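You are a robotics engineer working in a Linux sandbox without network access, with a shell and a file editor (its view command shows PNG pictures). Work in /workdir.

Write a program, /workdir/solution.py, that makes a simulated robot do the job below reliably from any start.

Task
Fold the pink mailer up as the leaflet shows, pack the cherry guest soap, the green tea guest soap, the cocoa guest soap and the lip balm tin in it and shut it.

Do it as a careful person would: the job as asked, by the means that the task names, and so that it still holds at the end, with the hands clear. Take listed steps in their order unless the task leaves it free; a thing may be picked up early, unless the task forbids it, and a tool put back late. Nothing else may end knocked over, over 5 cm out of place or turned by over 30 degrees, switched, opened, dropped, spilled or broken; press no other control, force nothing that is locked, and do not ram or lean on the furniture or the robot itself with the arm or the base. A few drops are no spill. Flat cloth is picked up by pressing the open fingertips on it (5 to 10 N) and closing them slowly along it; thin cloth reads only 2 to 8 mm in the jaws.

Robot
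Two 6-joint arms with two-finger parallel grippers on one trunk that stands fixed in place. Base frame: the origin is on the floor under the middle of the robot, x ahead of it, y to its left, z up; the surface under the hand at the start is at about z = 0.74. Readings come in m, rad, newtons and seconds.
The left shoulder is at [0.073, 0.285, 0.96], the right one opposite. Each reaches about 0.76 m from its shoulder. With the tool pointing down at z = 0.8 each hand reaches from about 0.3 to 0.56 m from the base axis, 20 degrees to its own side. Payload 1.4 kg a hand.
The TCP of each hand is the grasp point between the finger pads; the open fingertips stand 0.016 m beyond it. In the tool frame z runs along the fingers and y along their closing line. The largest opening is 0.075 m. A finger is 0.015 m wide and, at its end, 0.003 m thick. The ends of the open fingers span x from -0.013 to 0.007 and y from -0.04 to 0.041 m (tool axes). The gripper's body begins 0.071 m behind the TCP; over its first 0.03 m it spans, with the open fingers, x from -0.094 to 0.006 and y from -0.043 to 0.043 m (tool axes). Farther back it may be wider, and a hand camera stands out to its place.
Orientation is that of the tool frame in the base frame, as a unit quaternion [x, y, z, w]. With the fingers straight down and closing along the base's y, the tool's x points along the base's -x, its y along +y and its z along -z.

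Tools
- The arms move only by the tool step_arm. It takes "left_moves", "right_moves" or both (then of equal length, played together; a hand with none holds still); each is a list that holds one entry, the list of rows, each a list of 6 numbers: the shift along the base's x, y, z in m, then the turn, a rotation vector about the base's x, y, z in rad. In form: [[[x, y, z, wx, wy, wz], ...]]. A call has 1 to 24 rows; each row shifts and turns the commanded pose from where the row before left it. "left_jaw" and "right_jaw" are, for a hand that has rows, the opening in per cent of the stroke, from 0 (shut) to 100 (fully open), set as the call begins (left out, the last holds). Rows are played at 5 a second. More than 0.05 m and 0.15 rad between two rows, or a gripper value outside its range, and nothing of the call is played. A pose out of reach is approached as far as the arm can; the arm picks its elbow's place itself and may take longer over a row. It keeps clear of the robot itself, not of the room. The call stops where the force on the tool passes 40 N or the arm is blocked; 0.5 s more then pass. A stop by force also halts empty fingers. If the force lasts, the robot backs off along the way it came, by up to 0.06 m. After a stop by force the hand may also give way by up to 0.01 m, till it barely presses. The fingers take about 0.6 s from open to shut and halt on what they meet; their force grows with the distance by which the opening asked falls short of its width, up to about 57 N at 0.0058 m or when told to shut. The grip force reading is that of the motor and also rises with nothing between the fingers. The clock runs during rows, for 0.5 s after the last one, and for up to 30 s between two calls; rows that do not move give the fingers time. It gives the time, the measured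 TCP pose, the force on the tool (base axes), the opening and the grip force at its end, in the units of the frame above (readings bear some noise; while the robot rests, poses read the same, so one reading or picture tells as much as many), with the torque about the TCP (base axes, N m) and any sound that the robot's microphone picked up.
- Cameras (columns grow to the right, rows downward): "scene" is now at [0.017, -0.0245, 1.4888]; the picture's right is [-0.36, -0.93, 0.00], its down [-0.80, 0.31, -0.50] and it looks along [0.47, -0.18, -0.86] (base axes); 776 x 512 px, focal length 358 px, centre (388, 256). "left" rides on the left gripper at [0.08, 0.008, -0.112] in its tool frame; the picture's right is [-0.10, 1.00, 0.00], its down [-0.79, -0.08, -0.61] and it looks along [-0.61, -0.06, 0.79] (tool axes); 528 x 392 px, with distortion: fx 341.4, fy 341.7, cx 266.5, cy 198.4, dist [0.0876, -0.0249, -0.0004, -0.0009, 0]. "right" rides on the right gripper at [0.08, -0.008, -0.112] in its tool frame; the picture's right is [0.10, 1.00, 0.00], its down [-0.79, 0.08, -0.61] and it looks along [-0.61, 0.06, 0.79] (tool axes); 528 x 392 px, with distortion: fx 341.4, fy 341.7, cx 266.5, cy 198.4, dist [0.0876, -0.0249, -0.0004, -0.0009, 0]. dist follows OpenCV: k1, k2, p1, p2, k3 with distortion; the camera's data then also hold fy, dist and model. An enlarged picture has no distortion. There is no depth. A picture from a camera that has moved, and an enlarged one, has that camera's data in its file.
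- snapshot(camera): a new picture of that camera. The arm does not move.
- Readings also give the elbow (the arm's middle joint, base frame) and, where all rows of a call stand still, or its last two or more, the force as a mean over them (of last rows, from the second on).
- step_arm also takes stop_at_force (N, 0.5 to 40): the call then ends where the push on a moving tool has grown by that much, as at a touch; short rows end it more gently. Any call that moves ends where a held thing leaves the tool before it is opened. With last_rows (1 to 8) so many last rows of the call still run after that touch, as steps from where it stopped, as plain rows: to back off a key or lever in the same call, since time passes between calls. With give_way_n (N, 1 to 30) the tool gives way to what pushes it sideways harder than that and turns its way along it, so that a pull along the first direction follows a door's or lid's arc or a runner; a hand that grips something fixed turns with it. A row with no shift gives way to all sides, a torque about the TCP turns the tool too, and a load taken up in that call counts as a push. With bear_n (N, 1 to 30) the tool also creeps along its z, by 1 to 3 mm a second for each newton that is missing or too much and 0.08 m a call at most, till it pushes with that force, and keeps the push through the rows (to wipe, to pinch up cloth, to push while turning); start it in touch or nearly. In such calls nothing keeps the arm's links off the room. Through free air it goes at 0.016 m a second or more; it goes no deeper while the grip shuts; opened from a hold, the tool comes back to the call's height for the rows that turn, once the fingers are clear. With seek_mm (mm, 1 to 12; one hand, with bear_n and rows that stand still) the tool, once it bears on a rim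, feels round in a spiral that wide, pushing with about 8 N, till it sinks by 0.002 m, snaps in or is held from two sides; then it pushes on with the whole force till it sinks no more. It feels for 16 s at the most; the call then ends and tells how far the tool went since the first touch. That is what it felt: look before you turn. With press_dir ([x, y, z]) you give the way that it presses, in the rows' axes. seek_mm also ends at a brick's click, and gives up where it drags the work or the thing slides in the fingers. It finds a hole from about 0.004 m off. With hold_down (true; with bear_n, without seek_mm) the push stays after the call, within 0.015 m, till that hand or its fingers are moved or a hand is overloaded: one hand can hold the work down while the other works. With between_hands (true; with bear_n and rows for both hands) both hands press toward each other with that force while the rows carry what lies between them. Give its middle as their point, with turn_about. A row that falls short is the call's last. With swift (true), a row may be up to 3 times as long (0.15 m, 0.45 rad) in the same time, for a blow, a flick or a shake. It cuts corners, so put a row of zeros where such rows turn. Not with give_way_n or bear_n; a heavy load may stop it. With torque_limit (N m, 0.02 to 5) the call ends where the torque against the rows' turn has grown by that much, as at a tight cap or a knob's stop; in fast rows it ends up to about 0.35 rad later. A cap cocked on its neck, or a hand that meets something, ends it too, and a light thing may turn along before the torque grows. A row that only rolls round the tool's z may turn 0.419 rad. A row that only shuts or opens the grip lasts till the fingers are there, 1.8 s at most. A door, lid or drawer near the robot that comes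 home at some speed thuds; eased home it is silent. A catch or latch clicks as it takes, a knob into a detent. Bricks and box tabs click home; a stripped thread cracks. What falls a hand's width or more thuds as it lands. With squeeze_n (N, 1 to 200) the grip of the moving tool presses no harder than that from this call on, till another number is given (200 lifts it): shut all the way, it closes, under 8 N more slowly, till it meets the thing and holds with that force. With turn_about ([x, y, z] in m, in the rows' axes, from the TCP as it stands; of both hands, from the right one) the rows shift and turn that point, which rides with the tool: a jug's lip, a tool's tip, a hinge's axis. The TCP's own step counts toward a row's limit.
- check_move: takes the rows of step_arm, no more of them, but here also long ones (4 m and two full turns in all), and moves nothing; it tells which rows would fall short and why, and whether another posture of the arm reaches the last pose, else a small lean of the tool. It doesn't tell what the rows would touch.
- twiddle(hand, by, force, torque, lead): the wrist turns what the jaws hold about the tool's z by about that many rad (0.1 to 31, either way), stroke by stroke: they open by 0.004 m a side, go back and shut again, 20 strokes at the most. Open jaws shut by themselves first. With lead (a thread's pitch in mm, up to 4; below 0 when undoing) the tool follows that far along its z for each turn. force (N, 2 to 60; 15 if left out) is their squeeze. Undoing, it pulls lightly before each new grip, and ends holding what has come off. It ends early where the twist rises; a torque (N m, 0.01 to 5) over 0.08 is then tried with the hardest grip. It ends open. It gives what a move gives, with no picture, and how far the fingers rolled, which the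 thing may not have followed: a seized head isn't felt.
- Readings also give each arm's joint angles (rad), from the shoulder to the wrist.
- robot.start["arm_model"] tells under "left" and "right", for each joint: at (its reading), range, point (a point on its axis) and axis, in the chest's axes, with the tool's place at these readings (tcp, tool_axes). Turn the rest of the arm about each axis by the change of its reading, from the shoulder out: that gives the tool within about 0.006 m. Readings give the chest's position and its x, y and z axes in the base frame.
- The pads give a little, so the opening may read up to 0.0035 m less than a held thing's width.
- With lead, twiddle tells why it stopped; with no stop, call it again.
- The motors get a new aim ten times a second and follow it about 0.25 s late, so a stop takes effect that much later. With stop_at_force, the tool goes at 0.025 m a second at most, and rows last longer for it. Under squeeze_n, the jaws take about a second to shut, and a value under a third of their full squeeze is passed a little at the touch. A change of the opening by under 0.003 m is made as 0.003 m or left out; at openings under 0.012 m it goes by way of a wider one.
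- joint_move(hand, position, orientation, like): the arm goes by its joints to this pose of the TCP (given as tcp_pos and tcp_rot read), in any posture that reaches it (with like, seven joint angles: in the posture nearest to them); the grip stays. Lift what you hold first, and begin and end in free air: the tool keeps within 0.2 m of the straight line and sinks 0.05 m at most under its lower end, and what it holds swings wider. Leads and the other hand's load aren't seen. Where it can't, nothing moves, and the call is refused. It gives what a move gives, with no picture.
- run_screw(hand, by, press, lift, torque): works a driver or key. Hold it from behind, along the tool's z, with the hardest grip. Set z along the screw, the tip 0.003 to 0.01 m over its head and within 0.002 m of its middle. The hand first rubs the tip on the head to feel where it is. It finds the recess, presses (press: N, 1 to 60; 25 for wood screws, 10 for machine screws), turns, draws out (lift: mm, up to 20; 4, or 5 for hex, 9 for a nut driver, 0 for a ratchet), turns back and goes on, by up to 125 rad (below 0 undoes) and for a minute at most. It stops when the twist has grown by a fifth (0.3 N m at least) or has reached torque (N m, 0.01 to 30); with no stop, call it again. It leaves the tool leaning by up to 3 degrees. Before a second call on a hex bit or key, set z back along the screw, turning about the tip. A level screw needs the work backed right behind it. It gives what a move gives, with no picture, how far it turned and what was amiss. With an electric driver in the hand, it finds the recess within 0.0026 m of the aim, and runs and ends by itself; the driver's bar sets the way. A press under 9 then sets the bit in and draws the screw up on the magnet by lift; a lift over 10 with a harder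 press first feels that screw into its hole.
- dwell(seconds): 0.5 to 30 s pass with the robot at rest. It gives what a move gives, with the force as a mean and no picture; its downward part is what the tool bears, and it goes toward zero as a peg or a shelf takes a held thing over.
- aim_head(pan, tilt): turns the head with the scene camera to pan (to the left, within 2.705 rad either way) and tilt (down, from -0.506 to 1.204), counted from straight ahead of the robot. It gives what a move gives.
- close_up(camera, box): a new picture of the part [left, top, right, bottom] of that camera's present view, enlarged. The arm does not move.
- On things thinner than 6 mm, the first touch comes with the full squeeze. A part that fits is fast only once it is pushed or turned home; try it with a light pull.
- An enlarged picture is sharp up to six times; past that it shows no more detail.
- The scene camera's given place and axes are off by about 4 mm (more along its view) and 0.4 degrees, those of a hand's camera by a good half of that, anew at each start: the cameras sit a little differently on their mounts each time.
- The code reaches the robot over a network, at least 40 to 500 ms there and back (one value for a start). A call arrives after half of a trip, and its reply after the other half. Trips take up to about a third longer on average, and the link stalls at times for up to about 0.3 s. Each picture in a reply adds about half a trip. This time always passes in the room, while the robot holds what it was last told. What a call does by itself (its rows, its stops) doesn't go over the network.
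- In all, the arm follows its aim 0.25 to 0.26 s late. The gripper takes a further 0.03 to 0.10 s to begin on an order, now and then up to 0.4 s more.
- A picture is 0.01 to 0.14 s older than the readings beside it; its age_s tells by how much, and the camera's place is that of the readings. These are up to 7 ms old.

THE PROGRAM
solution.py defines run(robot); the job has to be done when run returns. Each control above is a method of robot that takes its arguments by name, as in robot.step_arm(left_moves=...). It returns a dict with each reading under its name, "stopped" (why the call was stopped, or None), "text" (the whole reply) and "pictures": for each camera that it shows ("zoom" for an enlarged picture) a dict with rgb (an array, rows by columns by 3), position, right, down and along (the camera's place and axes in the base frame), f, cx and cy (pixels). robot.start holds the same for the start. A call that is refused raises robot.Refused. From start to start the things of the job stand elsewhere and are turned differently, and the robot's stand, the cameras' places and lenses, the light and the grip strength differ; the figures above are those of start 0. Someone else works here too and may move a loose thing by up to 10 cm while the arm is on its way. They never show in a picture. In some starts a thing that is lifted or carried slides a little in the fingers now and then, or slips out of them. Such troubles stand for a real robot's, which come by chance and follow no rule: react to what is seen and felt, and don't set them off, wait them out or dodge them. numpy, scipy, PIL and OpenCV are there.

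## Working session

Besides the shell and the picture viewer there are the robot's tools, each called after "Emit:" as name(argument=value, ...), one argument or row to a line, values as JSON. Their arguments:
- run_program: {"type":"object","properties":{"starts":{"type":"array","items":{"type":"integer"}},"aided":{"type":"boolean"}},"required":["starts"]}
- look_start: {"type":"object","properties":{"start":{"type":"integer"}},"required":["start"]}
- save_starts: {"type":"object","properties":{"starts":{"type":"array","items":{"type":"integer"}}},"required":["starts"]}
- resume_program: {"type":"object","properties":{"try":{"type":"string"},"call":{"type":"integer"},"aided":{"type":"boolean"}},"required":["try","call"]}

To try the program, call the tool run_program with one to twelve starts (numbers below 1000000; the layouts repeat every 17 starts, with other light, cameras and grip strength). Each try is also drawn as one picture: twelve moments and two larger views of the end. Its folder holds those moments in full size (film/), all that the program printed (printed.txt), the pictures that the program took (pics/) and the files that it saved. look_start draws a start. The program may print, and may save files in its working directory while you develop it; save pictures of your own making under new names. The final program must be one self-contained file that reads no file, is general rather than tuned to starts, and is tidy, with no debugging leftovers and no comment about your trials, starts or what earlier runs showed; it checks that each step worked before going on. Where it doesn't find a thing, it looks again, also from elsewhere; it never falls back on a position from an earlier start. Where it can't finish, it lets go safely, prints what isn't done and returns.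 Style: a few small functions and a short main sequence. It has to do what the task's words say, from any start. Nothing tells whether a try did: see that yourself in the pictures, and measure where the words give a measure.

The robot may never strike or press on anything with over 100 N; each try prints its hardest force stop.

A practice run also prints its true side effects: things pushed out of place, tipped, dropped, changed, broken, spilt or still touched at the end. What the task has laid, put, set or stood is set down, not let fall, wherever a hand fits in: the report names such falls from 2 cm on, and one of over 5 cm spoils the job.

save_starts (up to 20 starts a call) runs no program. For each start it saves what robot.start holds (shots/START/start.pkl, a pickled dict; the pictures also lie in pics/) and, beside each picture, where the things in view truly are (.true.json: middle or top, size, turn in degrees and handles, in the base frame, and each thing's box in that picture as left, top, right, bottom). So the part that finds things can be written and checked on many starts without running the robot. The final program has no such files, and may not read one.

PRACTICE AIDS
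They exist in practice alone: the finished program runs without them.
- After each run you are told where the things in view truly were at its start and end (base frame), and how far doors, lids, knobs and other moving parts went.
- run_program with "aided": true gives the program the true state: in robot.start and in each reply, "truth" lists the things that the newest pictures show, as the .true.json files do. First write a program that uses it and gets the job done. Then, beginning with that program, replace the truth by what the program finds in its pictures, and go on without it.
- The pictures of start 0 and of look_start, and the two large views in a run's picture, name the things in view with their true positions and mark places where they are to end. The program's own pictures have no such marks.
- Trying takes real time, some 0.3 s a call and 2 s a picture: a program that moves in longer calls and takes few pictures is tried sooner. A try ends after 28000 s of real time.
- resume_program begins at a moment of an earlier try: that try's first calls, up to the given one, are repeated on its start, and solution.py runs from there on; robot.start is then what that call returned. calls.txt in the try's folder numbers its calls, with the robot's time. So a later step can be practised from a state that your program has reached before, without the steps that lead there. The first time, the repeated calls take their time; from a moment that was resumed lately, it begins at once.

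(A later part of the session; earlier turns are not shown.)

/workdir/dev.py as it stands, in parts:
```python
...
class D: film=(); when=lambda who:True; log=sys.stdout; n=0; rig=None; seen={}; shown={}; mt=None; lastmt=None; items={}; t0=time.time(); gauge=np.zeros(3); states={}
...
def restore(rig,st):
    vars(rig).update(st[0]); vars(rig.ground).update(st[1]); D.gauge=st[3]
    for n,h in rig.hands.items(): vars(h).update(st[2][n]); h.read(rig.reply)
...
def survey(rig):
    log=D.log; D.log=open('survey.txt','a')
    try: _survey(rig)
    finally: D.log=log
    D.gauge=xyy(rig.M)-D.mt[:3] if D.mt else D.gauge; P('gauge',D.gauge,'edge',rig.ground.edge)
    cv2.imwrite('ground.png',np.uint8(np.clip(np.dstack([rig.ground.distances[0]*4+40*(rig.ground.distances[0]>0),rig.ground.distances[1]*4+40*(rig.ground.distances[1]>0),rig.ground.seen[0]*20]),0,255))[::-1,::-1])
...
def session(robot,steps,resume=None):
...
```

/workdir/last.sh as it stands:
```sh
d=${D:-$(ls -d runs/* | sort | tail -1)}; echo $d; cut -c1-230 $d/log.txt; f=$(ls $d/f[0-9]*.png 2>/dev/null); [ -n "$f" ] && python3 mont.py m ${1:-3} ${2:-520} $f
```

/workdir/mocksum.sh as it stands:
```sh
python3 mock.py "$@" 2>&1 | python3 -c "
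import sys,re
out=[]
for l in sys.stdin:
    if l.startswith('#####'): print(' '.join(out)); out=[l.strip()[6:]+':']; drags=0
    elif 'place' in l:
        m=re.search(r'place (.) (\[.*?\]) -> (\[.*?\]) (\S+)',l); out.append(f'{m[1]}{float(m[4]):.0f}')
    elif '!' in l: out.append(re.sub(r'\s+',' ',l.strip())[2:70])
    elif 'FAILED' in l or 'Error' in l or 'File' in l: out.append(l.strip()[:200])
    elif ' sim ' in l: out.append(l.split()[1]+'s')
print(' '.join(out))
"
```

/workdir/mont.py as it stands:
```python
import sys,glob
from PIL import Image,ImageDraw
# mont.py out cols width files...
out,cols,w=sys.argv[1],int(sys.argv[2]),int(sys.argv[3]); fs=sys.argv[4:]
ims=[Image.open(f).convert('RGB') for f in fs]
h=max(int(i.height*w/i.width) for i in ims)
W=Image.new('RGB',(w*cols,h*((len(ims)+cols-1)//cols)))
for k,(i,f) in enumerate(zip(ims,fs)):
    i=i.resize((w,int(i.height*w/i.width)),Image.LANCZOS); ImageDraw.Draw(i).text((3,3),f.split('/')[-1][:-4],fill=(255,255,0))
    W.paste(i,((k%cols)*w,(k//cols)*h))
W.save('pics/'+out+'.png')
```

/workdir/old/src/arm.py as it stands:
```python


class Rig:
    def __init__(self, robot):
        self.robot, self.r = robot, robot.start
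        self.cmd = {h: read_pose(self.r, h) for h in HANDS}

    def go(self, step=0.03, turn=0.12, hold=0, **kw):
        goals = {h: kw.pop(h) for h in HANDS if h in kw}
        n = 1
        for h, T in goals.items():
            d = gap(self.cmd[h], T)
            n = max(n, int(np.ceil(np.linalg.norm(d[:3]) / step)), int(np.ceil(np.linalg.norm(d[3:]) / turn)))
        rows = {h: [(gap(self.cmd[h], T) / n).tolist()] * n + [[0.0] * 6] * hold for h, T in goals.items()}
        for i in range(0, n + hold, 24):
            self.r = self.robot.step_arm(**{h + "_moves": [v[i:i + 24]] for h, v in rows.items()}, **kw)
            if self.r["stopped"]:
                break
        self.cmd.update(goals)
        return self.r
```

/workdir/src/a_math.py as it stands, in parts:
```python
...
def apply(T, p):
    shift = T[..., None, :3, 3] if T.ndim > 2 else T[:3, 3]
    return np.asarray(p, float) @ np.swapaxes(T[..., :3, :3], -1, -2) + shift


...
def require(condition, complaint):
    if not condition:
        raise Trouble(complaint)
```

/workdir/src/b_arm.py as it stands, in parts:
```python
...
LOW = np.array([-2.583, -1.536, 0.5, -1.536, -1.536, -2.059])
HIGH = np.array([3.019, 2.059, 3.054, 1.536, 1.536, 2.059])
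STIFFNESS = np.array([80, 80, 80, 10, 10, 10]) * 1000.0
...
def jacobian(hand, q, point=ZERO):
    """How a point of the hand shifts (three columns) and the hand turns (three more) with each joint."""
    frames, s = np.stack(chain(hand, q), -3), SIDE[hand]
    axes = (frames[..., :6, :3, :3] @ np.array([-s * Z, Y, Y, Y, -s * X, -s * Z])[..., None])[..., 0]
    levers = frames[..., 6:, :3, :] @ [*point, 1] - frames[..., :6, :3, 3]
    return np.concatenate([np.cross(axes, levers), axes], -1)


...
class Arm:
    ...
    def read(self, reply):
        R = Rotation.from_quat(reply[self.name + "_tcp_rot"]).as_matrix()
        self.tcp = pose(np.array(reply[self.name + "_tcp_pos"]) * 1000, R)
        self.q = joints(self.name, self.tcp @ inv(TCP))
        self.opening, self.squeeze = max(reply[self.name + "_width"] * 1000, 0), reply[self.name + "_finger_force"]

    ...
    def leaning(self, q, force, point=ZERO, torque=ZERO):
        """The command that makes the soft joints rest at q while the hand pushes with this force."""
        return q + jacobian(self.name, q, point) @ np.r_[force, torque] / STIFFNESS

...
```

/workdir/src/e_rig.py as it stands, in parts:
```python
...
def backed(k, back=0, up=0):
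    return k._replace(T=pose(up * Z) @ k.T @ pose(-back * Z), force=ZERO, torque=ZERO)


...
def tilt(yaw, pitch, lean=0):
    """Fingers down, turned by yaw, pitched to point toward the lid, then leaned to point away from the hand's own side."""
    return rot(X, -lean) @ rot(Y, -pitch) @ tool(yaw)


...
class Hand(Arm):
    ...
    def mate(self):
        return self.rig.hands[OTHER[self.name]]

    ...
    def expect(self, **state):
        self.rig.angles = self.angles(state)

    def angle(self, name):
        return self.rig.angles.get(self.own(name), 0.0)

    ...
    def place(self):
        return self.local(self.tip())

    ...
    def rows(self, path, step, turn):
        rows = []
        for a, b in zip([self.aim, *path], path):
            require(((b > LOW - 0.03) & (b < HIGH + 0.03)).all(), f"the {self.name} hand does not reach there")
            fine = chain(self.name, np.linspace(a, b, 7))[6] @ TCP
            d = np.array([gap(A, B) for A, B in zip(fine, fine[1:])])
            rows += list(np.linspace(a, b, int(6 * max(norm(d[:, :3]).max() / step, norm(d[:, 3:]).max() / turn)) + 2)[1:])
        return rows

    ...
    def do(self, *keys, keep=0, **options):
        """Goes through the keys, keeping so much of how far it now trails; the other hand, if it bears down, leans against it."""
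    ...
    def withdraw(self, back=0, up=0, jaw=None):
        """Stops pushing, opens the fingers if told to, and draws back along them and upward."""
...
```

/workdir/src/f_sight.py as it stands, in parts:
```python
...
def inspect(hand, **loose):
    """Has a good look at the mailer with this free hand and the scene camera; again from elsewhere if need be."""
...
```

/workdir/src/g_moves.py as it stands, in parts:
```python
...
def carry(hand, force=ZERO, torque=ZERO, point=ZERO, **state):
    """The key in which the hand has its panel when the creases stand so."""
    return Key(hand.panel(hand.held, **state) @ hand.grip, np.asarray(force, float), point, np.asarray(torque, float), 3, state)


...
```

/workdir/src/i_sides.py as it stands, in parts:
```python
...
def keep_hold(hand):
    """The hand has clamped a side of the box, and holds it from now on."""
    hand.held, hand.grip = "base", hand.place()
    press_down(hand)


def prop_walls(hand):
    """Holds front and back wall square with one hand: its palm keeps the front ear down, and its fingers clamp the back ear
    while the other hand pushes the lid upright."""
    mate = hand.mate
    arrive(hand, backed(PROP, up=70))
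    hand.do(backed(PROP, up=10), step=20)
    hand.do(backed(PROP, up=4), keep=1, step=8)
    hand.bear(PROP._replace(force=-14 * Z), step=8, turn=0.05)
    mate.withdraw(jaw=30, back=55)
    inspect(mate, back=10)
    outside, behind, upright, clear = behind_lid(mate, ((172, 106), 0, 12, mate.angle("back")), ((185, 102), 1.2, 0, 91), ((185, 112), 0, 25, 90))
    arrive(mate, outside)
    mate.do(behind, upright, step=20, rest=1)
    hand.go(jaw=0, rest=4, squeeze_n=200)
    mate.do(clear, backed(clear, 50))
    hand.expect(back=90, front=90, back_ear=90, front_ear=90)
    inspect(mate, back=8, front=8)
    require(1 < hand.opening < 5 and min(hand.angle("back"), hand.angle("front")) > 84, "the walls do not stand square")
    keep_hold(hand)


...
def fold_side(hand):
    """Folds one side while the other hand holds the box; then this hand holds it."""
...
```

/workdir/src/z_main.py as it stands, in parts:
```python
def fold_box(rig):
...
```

```bash
cd /workdir && cat > solution.py <<'EOF'
exec(open('/workdir/dev.py').read())
def steps(rig):
    survey(rig); fold_box(rig)
def run(robot): session(robot, steps)
EOF
bash mocksum.sh 0 1 14 9
```

```text
0: l2 r20 l1 r22 r1 r1 l0 r1 275s
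1: l2 r0 l0 l2 r0 l0 252s
14: l1 r2 l1 r2 l0 r2 r0 r2 l0 r0 284s
9: l2 r2 l2 r2 l2 r2 l0 r3 r1 r1 tight left fold_box/prop_walls [6 256 -5 99 99] l0 r0 308s
```

Emit:
run_program(
  starts=[0,14],
  aided=true,
)

```text
start 0: the program ran to its end; ended at 130 s after 91 calls; force stops 0; side effects: mailer front is still touched; picture: runs/128_start0/film.png
truly, at the start (base frame, m): pink mailer middle [0.461, -0.183, 0.741], turned -96.0 degrees; cherry guest soap middle [0.39, 0.135, 0.757], turned -88.0 degrees; pink mailer inside top [0.465, -0.183, 0.743], turned -96.0 degrees; green tea guest soap middle [0.489, 0.139, 0.757], turned -88.0 degrees; cocoa guest soap middle [0.352, -0.506, 0.757], turned -110.0 degrees; lip balm tin middle [0.446, -0.54, 0.757], turned -110.0 degrees; pink mailer right front ear middle [0.354, -0.301, 0.741], turned to -0.0 degrees (shut 90.0, open 0.0); pink mailer left front ear middle [0.38, -0.045, 0.741], turned to -0.0 degrees (shut 90.0, open 0.0); pink mailer right wall top middle [0.444, -0.352, 0.741], turned to 0.0 degrees (shut 90.0, open 0.0); pink mailer right outer wall middle [0.448, -0.317, 0.741], turned to 0.0 degrees (shut 90.0, open 0.0); pink mailer right inner wall middle [0.441, -0.386, 0.741], turned to 0.0 degrees (shut 90.0, open 0.0); pink mailer front wall middle [0.366, -0.173, 0.741], turned to 0.0 degrees (shut 90.0, open 0.0); order board middle [0.439, 0.137, 0.744], turned -88.0 degrees; pink mailer left wall top middle [0.478, -0.014, 0.741], turned to 0.0 degrees (shut 90.0, open 0.0); pink mailer left inner wall middle [0.481, 0.021, 0.741], turned to 0.0 degrees (shut 90.0, open 0.0); sample board middle [0.399, -0.523, 0.744], turned -110.0 degrees
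truly, at the end (base frame, m): pink mailer middle [0.457, -0.176, 0.746], turned -116.0 degrees; cherry guest soap middle [0.39, 0.135, 0.757], turned -88.0 degrees; pink mailer inside top [0.461, -0.177, 0.747], turned -116.0 degrees; green tea guest soap middle [0.489, 0.139, 0.757], turned -88.0 degrees; cocoa guest soap middle [0.352, -0.506, 0.757], turned -110.0 degrees; lip balm tin middle [0.446, -0.54, 0.757], turned -110.0 degrees; pink mailer front wall middle [0.379, -0.137, 0.772], turned to 39.6 degrees (shut 90.0, open 0.0); pink mailer left front ear middle [0.437, -0.022, 0.771], turned to 0.0 degrees (shut 90.0, open 0.0); pink mailer left outer wall middle [0.517, -0.055, 0.746], turned to 0.6 degrees (shut 90.0, open 0.0); pink mailer left wall top middle [0.533, -0.024, 0.747], turned to 0.0 degrees (shut 90.0, open 0.0); pink mailer right front ear middle [0.323, -0.253, 0.771], turned to 0.0 degrees (shut 90.0, open 0.0); pink mailer left inner wall middle [0.548, 0.007, 0.747], turned to -0.0 degrees (shut 90.0, open 0.0); pink mailer back wall middle [0.54, -0.217, 0.755], turned to 29.0 degrees (shut 90.0, open 0.0); pink mailer left back ear middle [0.596, -0.101, 0.754], turned to 0.1 degrees (shut 90.0, open 0.0); pink mailer right outer wall middle [0.397, -0.297, 0.746], turned to 0.3 degrees (shut 90.0, open 0.0); pink mailer right inner wall middle [0.366, -0.358, 0.747], turned to -0.0 degrees (shut 90.0, open 0.0)
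truly, parts that move: pink mailer right front ear turns from 90 (shut) to 0 (open) degrees: -0 at the start, -0 to -0 on the way, 0 at the end; pink mailer left front ear turns from 90 (shut) to 0 (open) degrees: -0 at the start, -0 to -0 on the way, 0 at the end; pink mailer right wall top turns from 90 (shut) to 0 (open) degrees: 0 at the start, 0 to 0 on the way, 0 at the end; pink mailer right outer wall turns from 90 (shut) to 0 (open) degrees: 0 at the start, 0 to 0.3 on the way, 0.3 at the end; pink mailer right inner wall turns from 90 (shut) to 0 (open) degrees: 0 at the start, 0 to 0 on the way, -0 at the end; pink mailer front wall turns from 90 (shut) to 0 (open) degrees: 0 at the start, 0 to 47.7 on the way, 39.6 at the end; pink mailer left wall top turns from 90 (shut) to 0 (open) degrees: 0 at the start, 0 to 0 on the way, 0 at the end; pink mailer left inner wall turns from 90 (shut) to 0 (open) degrees: 0 at the start, 0 to 0 on the way, -0 at the end

start 14: the program ran to its end; ended at 217 s after 145 calls; force stops 0; side effects: mailer left dust is still touched; mailer right back ear is still touched; mailer right front ear is still touched; picture: runs/128_start14/film.png
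truly, at the start (base frame, m): pink mailer middle [0.412, -0.109, 0.741], turned -109.0 degrees; cherry guest soap middle [0.509, 0.232, 0.757], turned 64.0 degrees; pink mailer inside top [0.416, -0.11, 0.743], turned -109.0 degrees; green tea guest soap middle [0.419, 0.276, 0.757], turned 64.0 degrees; cocoa guest soap middle [0.371, -0.4, 0.757], turned -90.0 degrees; lip balm tin middle [0.471, -0.4, 0.757], turned -90.0 degrees; pink mailer right outer wall middle [0.367, -0.236, 0.741], turned to 0.0 degrees (shut 90.0, open 0.0); pink mailer right wall top middle [0.356, -0.269, 0.741], turned to 0.0 degrees (shut 90.0, open 0.0); pink mailer right inner wall middle [0.344, -0.302, 0.741], turned to 0.0 degrees (shut 90.0, open 0.0); pink mailer right back ear middle [0.458, -0.261, 0.741], turned to 0.0 degrees (shut 90.0, open 0.0); pink mailer right front ear middle [0.28, -0.199, 0.741], turned to -0.0 degrees (shut 90.0, open 0.0); sample board middle [0.421, -0.4, 0.744], turned -90.0 degrees; pink mailer back wall middle [0.502, -0.14, 0.741], turned to -0.0 degrees (shut 90.0, open 0.0); pink mailer front wall middle [0.322, -0.077, 0.741], turned to 0.0 degrees (shut 90.0, open 0.0); pink mailer right lid wing middle [0.554, -0.281, 0.741], turned to 0.0 degrees (shut 90.0, open 0.0); pink mailer left front ear middle [0.365, 0.044, 0.741], turned to -0.0 degrees (shut 90.0, open 0.0)
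truly, at the end (base frame, m): pink mailer middle [0.414, -0.073, 0.742], turned -88.0 degrees; cherry guest soap middle [0.509, 0.232, 0.757], turned 64.0 degrees; green tea guest soap middle [0.419, 0.276, 0.757], turned 64.0 degrees; cocoa guest soap middle [0.371, -0.4, 0.757], turned -90.0 degrees; lip balm tin middle [0.471, -0.4, 0.757], turned -90.0 degrees; pink mailer left lid wing middle [0.481, 0.045, 0.868], turned to 1.4 degrees (shut 90.0, open 0.0); pink mailer right back ear middle [0.454, -0.172, 0.774], turned to 90.4 degrees (shut 90.0, open 0.0); pink mailer right outer wall middle [0.418, -0.208, 0.742], turned to 0.1 degrees (shut 90.0, open 0.0); pink mailer right front ear middle [0.378, -0.172, 0.774], turned to 93.3 degrees (shut 90.0, open 0.0); pink mailer right wall top middle [0.419, -0.243, 0.742], turned to 0.0 degrees (shut 90.0, open 0.0); pink mailer left back ear middle [0.477, 0.058, 0.772], turned to -0.8 degrees (shut 90.0, open 0.0); pink mailer back wall middle [0.48, -0.071, 0.773], turned to 86.0 degrees (shut 90.0, open 0.0); pink mailer right inner wall middle [0.42, -0.277, 0.742], turned to -0.0 degrees (shut 90.0, open 0.0); pink mailer right lid wing middle [0.488, -0.186, 0.868], turned to 1.2 degrees (shut 90.0, open 0.0); pink mailer lid middle [0.485, -0.071, 0.867], turned to 1.8 degrees (shut 90.0, open 0.0); pink mailer front wall middle [0.347, -0.075, 0.773], turned to 84.2 degrees (shut 90.0, open 0.0)
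truly, parts that move: pink mailer right outer wall turns from 90 (shut) to 0 (open) degrees: 0 at the start, 0 to 0.2 on the way, 0.1 at the end; pink mailer right wall top turns from 90 (shut) to 0 (open) degrees: 0 at the start, 0 to 0 on the way, 0 at the end; pink mailer right inner wall turns from 90 (shut) to 0 (open) degrees: 0 at the start, 0 to 0 on the way, -0 at the end; pink mailer right back ear turns from 90 (shut) to 0 (open) degrees: 0 at the start, -6.6 to 151.4 on the way, 90.4 at the end; pink mailer right front ear turns from 90 (shut) to 0 (open) degrees: -0 at the start, -0 to 155.5 on the way, 93.3 at the end; pink mailer back wall turns from 90 (shut) to 0 (open) degrees: -0 at the start, -0 to 138.9 on the way, 86 at the end; pink mailer front wall turns from 90 (shut) to 0 (open) degrees: 0 at the start, 0 to 89 on the way, 84.2 at the end; pink mailer right lid wing turns from 90 (shut) to 0 (open) degrees: 0 at the start, 0 to 5.3 on the way, 1.2 at the end
```

```bash
cd /workdir && D=runs/128_start0 bash last.sh | tail -32; D=runs/128_start14 bash last.sh | tail -75
```

```text
63 drag/withdraw r[5 127 37]P[-1 -0 4] 
66 track  380/0.70 moved [-6 3 -1] err [ 1.   0.3 -0.2]  
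   place l [435 -170 -10] -> [435 -170 -10] 0.5 [20 62 21 99] [18 245 28 99] rim 35
   place r [435 -170 -10] -> [405 -140 20] 13.6 [5 23 21 99] [12 199 28 99] rim 5
=== 66 take_front_wall left t=87 real=120
   choose r take_front_wall/pin_back_wall 1.3 40>-100 [42 266 27 23 48]
70 track  330/0.71 moved [-1 -0 -0] err [-0.2 -0.1 -0.2]  
71 pin_back_wall/touch_down r[102 -8 16]P[-1 -1 -1] 
72 pin_back_wall/touch_down r[98 -7 6]P[0 -1 -5] 
73 take_front_wall/pin_back_wall r[97 -5 4]P[-0 -0 -14] 
76 track  248/0.86 moved [1 -0 -0] err [ 1.3 -0.1 -0.3]  
77 fold_box/take_front_wall l[-102 56 19]P[1 1 -2] 
78 fold_box/take_front_wall l[-102 59 6]P[1 0 -3] 
79 fold_box/take_front_wall l[-88 59 8]P[6 0 -1] 
80 fold_box/take_front_wall l[-94 54 29]P[2 2 4] B=2 M[440 -172 -10 2]
81 fold_box/take_front_wall l[-67 50 86]P[2 0 3] F=6 B=22 M[444 -173 -10 22]
82 fold_box/take_front_wall l[-36 42 123]P[2 -1 -0]w25.1/1 B=44 M[458 -175 -10 45]
83 fold_box/take_front_wall l[-40 42 118]P[0 -0 1]w2.3/58 B=46 M[459 -175 -10 47]
=== 83 break_back_crease left t=113 real=166
84 fold_box/break_back_crease l[10 42 149]P[1 1 1]w2.3/57 F=1 B=69 M[480 -179 -10 69]
85 break_back_crease/withdraw r[96 37 47]P[0 1 3] F=4 B=61 L=4 M[486 -180 -10 65]
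86 park/travel r[-34 271 183]P[-0 -0 1]  M[488 -180 -10 65]
88 fold_box/break_back_crease l[-60 40 77]P[-1 -1 -3]w2.3/57 F=24 B=30 M[460 -173 -9 25]
89 fold_box/break_back_crease l[-81 44 22]P[-2 1 -2]w2.3/57 F=48 M[446 -169 -9 0]
=== 89 raise_back_wall right t=126 real=200
=== 89 hold_box left t=126 real=200
   place r [435 -170 -10] -> [435 -170 -28] 0.6 [26 192 62 99] [37 70 40 99] rim 45
90 hold_box/shift l[-59 67 23]P[-3 1 -1]w2.3/57 F=46 M[450 -171 -26 0]
   STOPPED l q[52 42 118 -30 -5 -70] aim[52 45 121 -14 -8 -67] ["left joints allow a turn about the tool's z of", 'stopped in row 4 (left hand)']
91 hold_box/press_down l[-70 43 30]P[0 0 0]w2.3/57 F=40 M[457 -176 -26 4] STOP stopped in row 4 (left hand): the arm was blocked; the commanded pose is now the measured one
FAILED Trouble('stopped in row 4 (left hand): the arm was blocked; the commanded pose is now the measured one')  fold_box raise_back_wall hold_box press_down bear go play require
=== 91 FAILED t=130 real=212
72 pin_back_wall/touch_down r[101 -50 17]P[-0 -0 1] 
73 pin_back_wall/touch_down r[98 -47 7]P[0 -1 -5] 
74 take_front_wall/pin_back_wall r[100 -44 5]P[-0 -0 -14] 
77 track  296/0.78 moved [-0 0 -0] err [-0.1  0.3  0.7]  
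78 fold_box/take_front_wall l[-98 56 20]P[2 1 -4] 
79 fold_box/take_front_wall l[-103 59 5]P[1 1 -4] 
80 fold_box/take_front_wall l[-88 58 7]P[6 0 -1] 
81 fold_box/take_front_wall l[-93 52 29]P[-1 2 6] B=2 M[422 -99 -24 3]
82 fold_box/take_front_wall l[-69 49 90]P[2 -0 3] B=22 F=6 M[427 -101 -24 23]
83 fold_box/take_front_wall l[-38 39 122]P[3 -1 -2]w25.2/1 B=44 M[439 -106 -24 44]
84 fold_box/take_front_wall l[-41 38 120]P[3 -1 -2]w2.2/59 B=47 M[441 -107 -24 47]
=== 84 break_back_crease left t=114 real=167
85 fold_box/break_back_crease l[8 38 150]P[2 -0 -0]w2.2/59 B=68 F=2 M[460 -116 -23 69]
86 break_back_crease/withdraw r[116 -8 52]P[1 1 1] B=61 F=4 L=5 M[467 -119 -23 65]
87 park/travel r[17 330 189]P[-1 0 -1]  M[469 -120 -23 65]
88 fold_box/break_back_crease l[-62 36 80]P[1 -1 -5]w2.2/59 B=29 F=22 M[439 -106 -23 26]
89 fold_box/break_back_crease l[-84 38 24]P[-2 0 -2]w2.2/59 F=47 M[425 -98 -23 1]
=== 89 raise_back_wall right t=126 real=199
=== 89 hold_box left t=126 real=199
   place r [423 -102 -24] -> [423 -102 -30] 0.7 [19 185 36 99] [26 55 41 99] rim 35
90 hold_box/shift l[-77 48 27]P[1 -1 -4]w2.2/59 F=45 M[429 -98 -28 2]
91 hold_box/press_down l[-89 38 20]P[2 -1 -14]w2.2/59 F=48 M[426 -96 -28 0]
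   LAG 0.21
94 track  476/0.80 moved [5 4 2] err [1.  1.  0.4] B29(29) 
   sweep r 60>-100 70>-100 60>-120 60>-120 40>-140 30>-160 30>-140 40>-120 [11 219 10 -3 99]
95 arrive/travel r[161 168 93]P[2 -2 -0] L=0
   LAG 0.21
97 track  337/0.85 moved [0 -0 0] err [1.3 0.6 0.4]  
98 fold_box/raise_back_wall l[-86 41 62]P[-7 2 5]w2.2/59 F=27 lo=5 lt=3 M[428 -99 -28 15]
99 fold_box/raise_back_wall r[152 96 56]P[1 -3 0] 
100 raise_back_wall/press_down l[-94 40 18]P[7 -2 -19]w2.2/59 B=41 F=46 rw=5 lo=1 lt=1 M[429 -88 -26 0]
   LAG 0.23
101 fold_box/raise_back_wall r[4 75 55]P[-5 -3 -5] rbe=-5 B=138 rw=2 L=5
   LAG 0.21
102 fold_box/raise_back_wall r[4 75 54]P[-4 -3 -5] rbe=-6
   LAG 0.21
103 fold_box/raise_back_wall r[4 75 54]P[-4 -3 -5] 
   LAG 0.21
104 fold_box/raise_back_wall r[102 101 106]P[1 -1 0] rbe=-1 B=79 L=1
   LAG 0.23
=== 104 raise_front_wall left t=155 real=272
105 fold_box/raise_front_wall l[-63 34 32]P[-2 1 0]w2.2/59 F=89 M[430 -101 -27 0]
106 fold_box/raise_front_wall l[-61 34 33]P[-0 -0 -2]w2.2/59 
=== 106 hold_box left t=158 real=280
   place r [428 -98 -28] -> [413 -68 2] 1.5 [22 121 18 99] [38 138 63 99] rim 37
107 hold_box/shift l[-91 20 33]P[-2 -1 -0]w2.2/59 F=87 M[425 -72 1 0]
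108 hold_box/press_down l[-55 35 31]P[-2 0 -10]w2.2/59 
111 track  356/0.77 moved [13 -6 -1] err [0.7 1.  0.1] B79(78) 
=== 111 fold_ear right t=163 real=293
   sweep r 30>-60 30>-60 30>-60 30>-60 30>-60 30>-80 30>-100 [34 115 34 10 32]
114 track  286/0.85 moved [0 1 0] err [0.8 2.  0.1]  
115 fold_ear/push_round r[-45 68 21]P[-1 -1 0] rfe=156
116 fold_ear/push_round r[-45 68 21]P[-1 -1 0] 
117 fold_ear/push_round r[-46 144 81]P[-1 2 3] rfe=89
=== 117 fold_ear right t=176 real=328
   sweep r 40>-80 40>-80 50>-80 40>-80 40>-80 40>-80 40>-80 [31 198 21 10 65]
121 track  337/0.76 moved [1 -1 0] err [1.5 1.5 0.5]  
122 fold_ear/push_round r[53 66 31]P[2 -2 -2] rbe=151 B=64
123 fold_ear/push_round r[53 66 31]P[2 -2 -2] 
124 fold_ear/push_round r[28 147 75]P[-1 2 3] rbe=86
=== 124 prop_walls right t=190 real=365
130 track  169/0.45 168/0.44 moved [-0 -0 0] err [1.1 1.3 0.7] B77(64) 
131 fold_box/prop_walls r[45 100 29]P[0 0 -0]w50.5/0 
132 fold_box/prop_walls r[41 100 18]P[0 0 0]w50.5/0 
133 fold_box/prop_walls r[36 103 10]P[3 -0 -11]w50.4/0 
134 prop_walls/withdraw l[-68 37 33]P[-0 0 -0]w2.2/59 
135 prop_walls/withdraw l[-68 37 33]P[-0 0 -0]w30.1/0 
136 prop_walls/withdraw l[-68 52 78]P[-0 0 -0]w30.1/0 
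139 track  321/0.83 moved [-1 -1 -0] err [-0.4 -0.1  0.4] B64(64) 
   sweep l 70>-80 70>-80 70>-100 70>-100 [18 256 37 6 99]
143 track  300/0.84 moved [1 0 -0] err [ 0.3 -0.1  0.4]  
144 fold_box/prop_walls l[66 103 123]P[-3 1 0] rfe=86 B=86 M[415 -70 4 0]
145 fold_box/prop_walls r[37 101 7]P[0 0 -7]w2.1/59 rbe=90 rfe=93 M[414 -73 2 0]
FAILED Trouble('the left hand does not reach there')  fold_box prop_walls do go play rows require
=== 145 FAILED t=217 real=430
```

```bash
cd /workdir && ls runs/128_start14/ runs/128_start14/film | head -60; python3 -c "
from PIL import Image
import glob
f=sorted(glob.glob('runs/128_start14/film/*'));print([ (x,Image.open(x).size) for x in f[-3:]])
im=Image.open('runs/128_start14/film.png');print(im.size)
w,h=im.size
im.crop((0,h*0.55,w,h)).save('pics/m.png')"
```

```text
runs/128_start14/:
calls.txt
film
film.png
ground.png
log.txt
pics
printed.txt
solution.py
start.pkl
states.pkl
survey.txt
track054.pkl
track057.pkl
track067.pkl
track071.pkl
track077.pkl
track094.pkl
track097.pkl
track111.pkl
track114.pkl
track121.pkl
track130.pkl
track139.pkl
track143.pkl

runs/128_start14/film:
00_0s.png
01_20s.png
02_36s.png
03_54s.png
04_74s.png
05_91s.png
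06_104s.png
07_124s.png
08_147s.png
09_176s.png
10_195s.png
11_217s.png
[('runs/128_start14/film/09_176s.png', (640, 400)), ('runs/128_start14/film/10_195s.png', (640, 400)), ('runs/128_start14/film/11_217s.png', (640, 400))]
(1280, 1000)
```

View /workdir/pics/m.png

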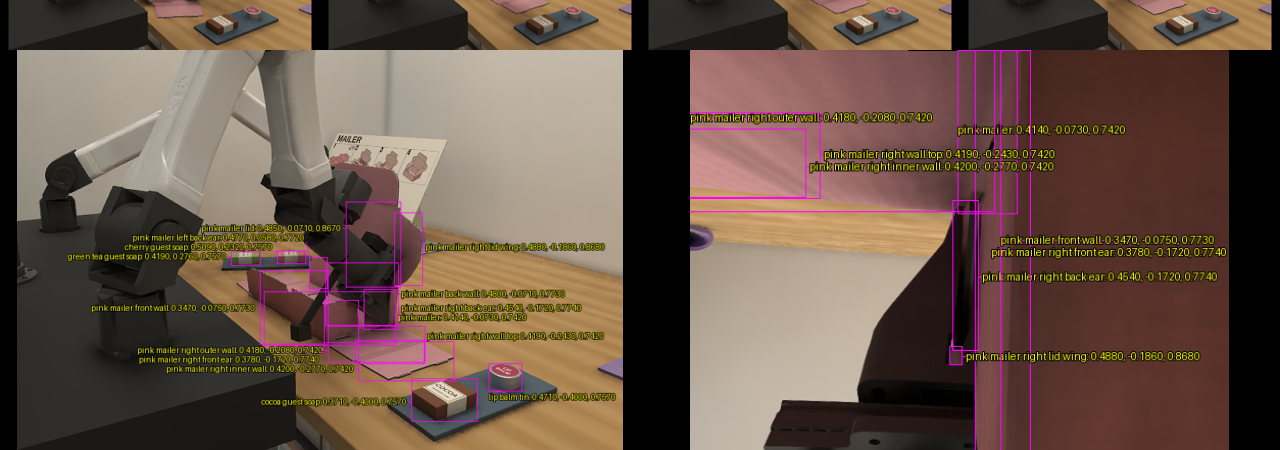

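```bash
cd /workdir && python3 - <<'EOF'
import re
def sub(f,a,b):
    s=open(f).read(); assert a in s,(f,a); open(f,'w').write(s.replace(a,b))
sub('src/b_arm.py','''        """The command that makes the soft joints rest at q while the hand pushes with this force."""
        return q + jacobian(self.name, q, point) @ np.r_[force, torque] / STIFFNESS''','''        """The command that makes the soft joints rest at q while the hand pushes with this force, or as hard as it may."""
        lag = jacobian(self.name, q, point) @ np.r_[force, torque] / STIFFNESS
        return q + lag / np.maximum(abs(lag).max(-1, keepdims=True) / 0.165, 1)''')
sub('src/e_rig.py','''        for a, b in zip([self.aim, *path], path):
            require(((b > LOW - 0.03) & (b < HIGH + 0.03)).all(), f"the {self.name} hand does not reach there")
''','''        require((abs(np.clip(path, LOW, HIGH) - path) < [0.1, 0.1, 1.2, 0.1, 0.1, 0.1]).all(), f"the {self.name} hand does not reach there")
        path = np.clip(path, LOW, HIGH)
        for a, b in zip([self.aim, *path], path):
''')
sub('src/i_sides.py','''    mate.do(clear, backed(clear, 50))
''','''    mate.do(clear)
    mate.withdraw(back=50)
''')
EOF
cat > ed.py <<'EOF'
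def sub(f,a,b,n=1):
    f='/workdir/src/'+[x for x in __import__('os').listdir('/workdir/src') if x.startswith(f)][0] if len(f)==1 else f
    s=open(f).read(); assert s.count(a)>=1,(f,a); assert n==0 or s.count(a)==n,(f,a,s.count(a)); open(f,'w').write(s.replace(a,b))
EOF
cat > solution.py <<'EOF'
exec(open('/workdir/dev.py').read())
def steps(rig):
    hand=rig.hands['left']
    D.film=['scene']; D.when=lambda who: any(k in who for k in ('roll_over','raise_flap','lock'))
    prop_walls(hand.mate); fold_side(hand); fold_side(hand.mate); hand.withdraw(jaw=40, up=75)
def run(robot): session(robot, steps, resume=('128_start14',124))
EOF
```

```text
(no output)
```

Emit:
resume_program(
  try="128_start14",
  call=124,
  aided=true,
)

```text
start 14: the program ran to its end; ended at 224 s after 28 calls; force stops 0; side effects: mailer right back ear is still touched; mailer right front ear is still touched; picture: runs/129_start14/film.png
truly, at the start (base frame, m): pink mailer middle [0.412, -0.109, 0.741], turned -109.0 degrees; cherry guest soap middle [0.509, 0.232, 0.757], turned 64.0 degrees; pink mailer inside top [0.416, -0.11, 0.743], turned -109.0 degrees; green tea guest soap middle [0.419, 0.276, 0.757], turned 64.0 degrees; cocoa guest soap middle [0.371, -0.4, 0.757], turned -90.0 degrees; lip balm tin middle [0.471, -0.4, 0.757], turned -90.0 degrees; pink mailer right outer wall middle [0.367, -0.236, 0.741], turned to 0.0 degrees (shut 90.0, open 0.0); pink mailer right wall top middle [0.356, -0.269, 0.741], turned to 0.0 degrees (shut 90.0, open 0.0); pink mailer right inner wall middle [0.344, -0.302, 0.741], turned to 0.0 degrees (shut 90.0, open 0.0); pink mailer right back ear middle [0.458, -0.261, 0.741], turned to 0.0 degrees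 (shut 90.0, open 0.0); pink mailer right front ear middle [0.28, -0.199, 0.741], turned to -0.0 degrees (shut 90.0, open 0.0); sample board middle [0.421, -0.4, 0.744], turned -90.0 degrees; pink mailer back wall middle [0.502, -0.14, 0.741], turned to -0.0 degrees (shut 90.0, open 0.0); pink mailer front wall middle [0.322, -0.077, 0.741], turned to 0.0 degrees (shut 90.0, open 0.0); pink mailer right lid wing middle [0.554, -0.281, 0.741], turned to 0.0 degrees (shut 90.0, open 0.0); pink mailer left front ear middle [0.365, 0.044, 0.741], turned to -0.0 degrees (shut 90.0, open 0.0)
truly, at the end (base frame, m): pink mailer middle [0.413, -0.073, 0.742], turned -88.0 degrees; cherry guest soap middle [0.509, 0.232, 0.757], turned 64.0 degrees; green tea guest soap middle [0.419, 0.276, 0.757], turned 64.0 degrees; cocoa guest soap middle [0.371, -0.4, 0.757], turned -90.0 degrees; lip balm tin middle [0.471, -0.4, 0.757], turned -90.0 degrees; pink mailer right back ear middle [0.454, -0.172, 0.774], turned to 90.4 degrees (shut 90.0, open 0.0); pink mailer right outer wall middle [0.418, -0.208, 0.742], turned to 0.1 degrees (shut 90.0, open 0.0); pink mailer right front ear middle [0.378, -0.173, 0.775], turned to 93.6 degrees (shut 90.0, open 0.0); pink mailer right wall top middle [0.419, -0.243, 0.742], turned to 0.0 degrees (shut 90.0, open 0.0); pink mailer back wall middle [0.479, -0.071, 0.773], turned to 85.5 degrees (shut 90.0, open 0.0); pink mailer right inner wall middle [0.42, -0.277, 0.742], turned to -0.0 degrees (shut 90.0, open 0.0); pink mailer right lid wing middle [0.489, -0.186, 0.868], turned to 1.2 degrees (shut 90.0, open 0.0); pink mailer left lid wing middle [0.481, 0.044, 0.868], turned to 1.4 degrees (shut 90.0, open 0.0); pink mailer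 front wall middle [0.346, -0.076, 0.773], turned to 83.8 degrees (shut 90.0, open 0.0); pink mailer lid middle [0.485, -0.071, 0.867], turned to 1.4 degrees (shut 90.0, open 0.0); pink mailer tuck flap middle [0.49, -0.071, 0.957], turned to 0.8 degrees (shut 90.0, open 0.0)
truly, parts that move: pink mailer right outer wall turns from 90 (shut) to 0 (open) degrees: 0 at the start, 0 to 0.2 on the way, 0.1 at the end; pink mailer right wall top turns from 90 (shut) to 0 (open) degrees: 0 at the start, 0 to 0 on the way, 0 at the end; pink mailer right inner wall turns from 90 (shut) to 0 (open) degrees: 0 at the start, 0 to 0 on the way, -0 at the end; pink mailer right back ear turns from 90 (shut) to 0 (open) degrees: 0 at the start, -6.6 to 151.4 on the way, 90.4 at the end; pink mailer right front ear turns from 90 (shut) to 0 (open) degrees: -0 at the start, -0 to 155.5 on the way, 93.6 at the end; pink mailer back wall turns from 90 (shut) to 0 (open) degrees: -0 at the start, -0 to 138.9 on the way, 85.5 at the end; pink mailer front wall turns from 90 (shut) to 0 (open) degrees: 0 at the start, 0 to 89 on the way, 83.8 at the end; pink mailer right lid wing turns from 90 (shut) to 0 (open) degrees: 0 at the start, 0 to 5.3 on the way, 1.2 at the end
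```

```bash
cd /workdir && bash last.sh; cat > /tmp/a.py <<'EOF'
exec(open('/workdir/dev.py').read())
import sys
def load(run,n=None):
    st=pickle.load(open(f'/workdir/runs/{run}/states.pkl','rb')); n=n or max(st); s=st[n]
    class R: start=pickle.load(open(f'/workdir/runs/{run}/start.pkl','rb'))
    rig=Rig(R); restore(rig,s)
    for k,h in rig.hands.items(): vars(h).update(s[2][k])
    return rig
EOF
cp /tmp/a.py off.py; python3 -c "
exec(open('off.py').read())
rig=load('129_start14'); h=rig.hands['right']; T=h.place(); print(T, apply(T,PALM), np.degrees(np.arccos(-T[2,2])), np.degrees(h.aim-h.q))"
```

```text
runs/129_start14
=== 124 prop_walls right t=190 real=315
125 arrive/travel r[62 192 94]P[1 0 -1]w50.5/0 F=86 rbe=86 rfe=89 M[425 -72 1 0]
127 arrive/travel r[35 91 84]P[-2 1 4]w50.5/0 B=64
130 track  170/0.45 167/0.45 moved [-0 -0 0] err [1.1 1.5 0.7] B77(64) 
131 prop_walls r[45 100 29]P[0 -0 0]w50.5/0 
132 prop_walls r[40 100 18]P[1 -0 -1]w50.5/0 
133 prop_walls r[35 104 10]P[3 -0 -11]w50.5/0 
134 prop_walls/withdraw l[-68 37 33]P[-0 -0 -1]w2.2/59 
135 prop_walls/withdraw l[-68 37 33]P[-0 -0 -1]w30.1/0 F=88
136 prop_walls/withdraw l[-68 52 78]P[-0 0 0]w30.1/0 
139 track  303/0.82 moved [-1 -1 -0] err [-0.1 -0.8  0.4] B65(64) 
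   sweep l 70>-80 70>-80 70>-100 70>-100 [18 256 37 6 99]
143 track  301/0.86 moved [0 -0 -0] err [ 1.2 -1.1  0.4]  
144 prop_walls l[65 102 122]P[-2 1 1] rfe=86 B=85 M[414 -70 4 0]
145 prop_walls r[37 100 7]P[1 1 -8]w2.1/59 rbe=91 rfe=94 L=2 M[413 -73 2 0]
146 prop_walls l[94 109 124]P[-1 2 1] 
147 prop_walls/withdraw l[92 156 149]P[-2 3 0] F=84
152 track  389/0.85 moved [-11 -1 1] err [ 0.9 -0.6  0.5] F83(84) B87(86) 
FAILED Trouble('the walls do not stand square')  prop_walls require
=== 152 FAILED t=224 real=398
[[-0.7 -0.   0.7 45.7]
 [-0.   1.   0.  99.8]
 [-0.7  0.  -0.7  6.6]
 [ 0.   0.   0.   1. ]] [-23.5  98.8  59.7] 48.56361256028142 [ 0.   2.8  1.5  6.6 -0.3  0.1]
```

```bash
cd /workdir && python3 - <<'EOF'
from ed import sub
sub('g','''    return carry(hand, 0.5 * Z, -50 * X, roll=-13, lift=0 if hand.angle("top") > 60 else 28, **state)''',
'''    if hand.held == "base":
        return carry(hand, -5 * Z, -200 * X, 0.6 * PALM, roll=-13)
    return carry(hand, 0.5 * Z, -50 * X, roll=-13, lift=28, **state)''')
sub('i','PROP = key((-29, 100, 66), tilt(0, 50), ZERO, PALM, jaw=50)','PROP = key((-35, 100, 65), tilt(0, 54), ZERO, PALM, jaw=50)')
sub('i','''    mate.withdraw(jaw=30, back=55)
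''','''    hand.go(jaw=5.5, rest=3)
    mate.withdraw(jaw=30, back=55)
''')
sub('i','((172, 106), 0, 12, mate.angle("back")), ((185, 102), 1.2, 0, 91), ((185, 112), 0, 25, 90))','((200, 100), 0, 12, mate.angle("back")), ((215, 92), 1.2, 0, 95), ((215, 106), 0, 25, 90))')
sub('i','> 84, "the walls','> 80, "the walls')
EOF
```

```text
(no output)
```

Emit:
resume_program(
  try="128_start14",
  call=124,
  aided=true,
)

```text
start 14: the program ran to its end; ended at 226 s after 29 calls; force stops 0; side effects: mailer right back ear is still touched; mailer right front ear is still touched; picture: runs/130_start14/film.png
truly, at the start (base frame, m): pink mailer middle [0.412, -0.109, 0.741], turned -109.0 degrees; cherry guest soap middle [0.509, 0.232, 0.757], turned 64.0 degrees; pink mailer inside top [0.416, -0.11, 0.743], turned -109.0 degrees; green tea guest soap middle [0.419, 0.276, 0.757], turned 64.0 degrees; cocoa guest soap middle [0.371, -0.4, 0.757], turned -90.0 degrees; lip balm tin middle [0.471, -0.4, 0.757], turned -90.0 degrees; pink mailer right outer wall middle [0.367, -0.236, 0.741], turned to 0.0 degrees (shut 90.0, open 0.0); pink mailer right wall top middle [0.356, -0.269, 0.741], turned to 0.0 degrees (shut 90.0, open 0.0); pink mailer right inner wall middle [0.344, -0.302, 0.741], turned to 0.0 degrees (shut 90.0, open 0.0); pink mailer right back ear middle [0.458, -0.261, 0.741], turned to 0.0 degrees (shut 90.0, open 0.0); pink mailer right front ear middle [0.28, -0.199, 0.741], turned to -0.0 degrees (shut 90.0, open 0.0); sample board middle [0.421, -0.4, 0.744], turned -90.0 degrees; pink mailer back wall middle [0.502, -0.14, 0.741], turned to -0.0 degrees (shut 90.0, open 0.0); pink mailer front wall middle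 [0.322, -0.077, 0.741], turned to 0.0 degrees (shut 90.0, open 0.0); pink mailer right lid wing middle [0.554, -0.281, 0.741], turned to 0.0 degrees (shut 90.0, open 0.0); pink mailer left front ear middle [0.365, 0.044, 0.741], turned to -0.0 degrees (shut 90.0, open 0.0)
truly, at the end (base frame, m): pink mailer middle [0.422, -0.073, 0.742], turned -88.0 degrees; cherry guest soap middle [0.509, 0.232, 0.757], turned 64.0 degrees; pink mailer inside top [0.426, -0.073, 0.743], turned -88.0 degrees; green tea guest soap middle [0.419, 0.276, 0.757], turned 64.0 degrees; cocoa guest soap middle [0.371, -0.4, 0.757], turned -90.0 degrees; lip balm tin middle [0.471, -0.4, 0.757], turned -90.0 degrees; pink mailer right back ear middle [0.459, -0.172, 0.771], turned to 90.2 degrees (shut 90.0, open 0.0); pink mailer right outer wall middle [0.426, -0.208, 0.742], turned to 0.3 degrees (shut 90.0, open 0.0); pink mailer right front ear middle [0.39, -0.173, 0.771], turned to 90.7 degrees (shut 90.0, open 0.0); pink mailer right wall top middle [0.427, -0.243, 0.742], turned to 0.0 degrees (shut 90.0, open 0.0); pink mailer back wall middle [0.484, -0.071, 0.773], turned to 92.1 degrees (shut 90.0, open 0.0); pink mailer right lid wing middle [0.482, -0.187, 0.868], turned to 1.2 degrees (shut 90.0, open 0.0); pink mailer right inner wall middle [0.428, -0.277, 0.742], turned to -0.0 degrees (shut 90.0, open 0.0); pink mailer front wall middle [0.358, -0.075, 0.773], turned to 91.7 degrees (shut 90.0, open 0.0); pink mailer lid middle [0.48, -0.071, 0.867], turned to 1.3 degrees (shut 90.0, open 0.0); pink mailer tuck flap middle [0.474, -0.072, 0.957], turned to 0.8 degrees (shut 90.0, open 0.0)
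truly, parts that move: pink mailer right outer wall turns from 90 (shut) to 0 (open) degrees: 0 at the start, 0 to 0.3 on the way, 0.3 at the end; pink mailer right wall top turns from 90 (shut) to 0 (open) degrees: 0 at the start, 0 to 0 on the way, 0 at the end; pink mailer right inner wall turns from 90 (shut) to 0 (open) degrees: 0 at the start, 0 to 0 on the way, -0 at the end; pink mailer right back ear turns from 90 (shut) to 0 (open) degrees: 0 at the start, 0 to 90.3 on the way, 90.2 at the end; pink mailer right front ear turns from 90 (shut) to 0 (open) degrees: -0 at the start, -0 to 90.8 on the way, 90.7 at the end; pink mailer back wall turns from 90 (shut) to 0 (open) degrees: -0 at the start, -0 to 92.1 on the way, 92.1 at the end; pink mailer front wall turns from 90 (shut) to 0 (open) degrees: 0 at the start, 0 to 91.7 on the way, 91.7 at the end; pink mailer right lid wing turns from 90 (shut) to 0 (open) degrees: 0 at the start, 0 to 1.3 on the way, 1.2 at the end
```

```bash
cd /workdir && bash last.sh 4 400
```

```text
runs/130_start14
=== 124 prop_walls right t=190 real=7
125 arrive/travel r[61 190 89]P[0 0 -1]w50.5/0 F=86 rbe=86 rfe=89 M[425 -72 1 0]
127 arrive/travel r[37 90 85]P[-4 1 6]w50.5/0 B=64
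130 track  169/0.43 170/0.43 moved [-0 -1 0] err [1.1 0.9 0.7] B78(64) 
131 prop_walls r[42 99 33]P[-0 -0 1]w50.5/0 
132 prop_walls r[38 100 23]P[-0 0 1]w50.5/0 
133 prop_walls r[36 102 17]P[3 -0 -11]w50.5/0 
134 prop_walls r[40 101 21]P[0 0 0]w5.1/0 rbe=90 STOP stopped in row 3 (right hand): the held thing left the tool; the commanded pose is now the measured one
135 prop_walls l[-70 39 30]P[-2 1 -8]w2.2/59 rbe=88
136 prop_walls/withdraw l[-68 37 32]P[-0 0 0]w2.2/59 
137 prop_walls/withdraw l[-69 38 32]P[0 -0 -0]w30.1/0 F=90
138 prop_walls/withdraw l[-74 60 75]P[-0 1 3]w30.1/0 
141 track  328/0.82 moved [-1 -1 -0] err [ 0.5 -0.4  0.6] B65(64) 
   sweep l 50>-80 50>-80 40>-100 40>-80 [13 263 45 6 99]
145 track  292/0.81 moved [1 1 0] err [1.3 0.9 0.7]  
146 prop_walls l[52 95 146]P[-2 -0 -2] rbe=86 rfe=87 B=92 L=4 M[421 -72 3 0]
147 prop_walls r[40 101 13]P[-5 1 -1]w1.9/59 rbe=90 rfe=91 L=6
148 prop_walls l[94 106 145]P[0 1 -1] L=1
149 prop_walls/withdraw l[86 139 173]P[-0 1 1] F=92
153 track  372/0.75 moved [-4 -3 0] err [ 0.2 -1.   0.1] F77(92) B93(92) 
FAILED Trouble('the walls do not stand square')  prop_walls require
=== 153 FAILED t=226 real=98
```

```bash
cd /workdir && python3 - <<'EOF'
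from ed import sub
sub('i','''    inspect(mate, back=8, front=8)
    require(1 < hand.opening < 5 and min(hand.angle("back"), hand.angle("front")) > 80, "the walls do not stand square")''','''    inspect(mate, back=8)
    require(1 < hand.opening < 5 and hand.angle("back") > 84, "the walls do not stand square")''')
EOF
cat > solution.py <<'EOF'
exec(open('/workdir/dev.py').read())
def steps(rig):
    hand=rig.hands['left']
    D.film=['scene']; D.when=lambda who: any(k in who for k in ('roll_over','raise_flap','lock'))
    hand.expect(front=90); keep_hold(hand.mate); fold_side(hand); fold_side(hand.mate); hand.withdraw(jaw=40, up=75)
def run(robot): session(robot, steps, resume=('130_start14',153))
EOF
```

```text
(no output)
```

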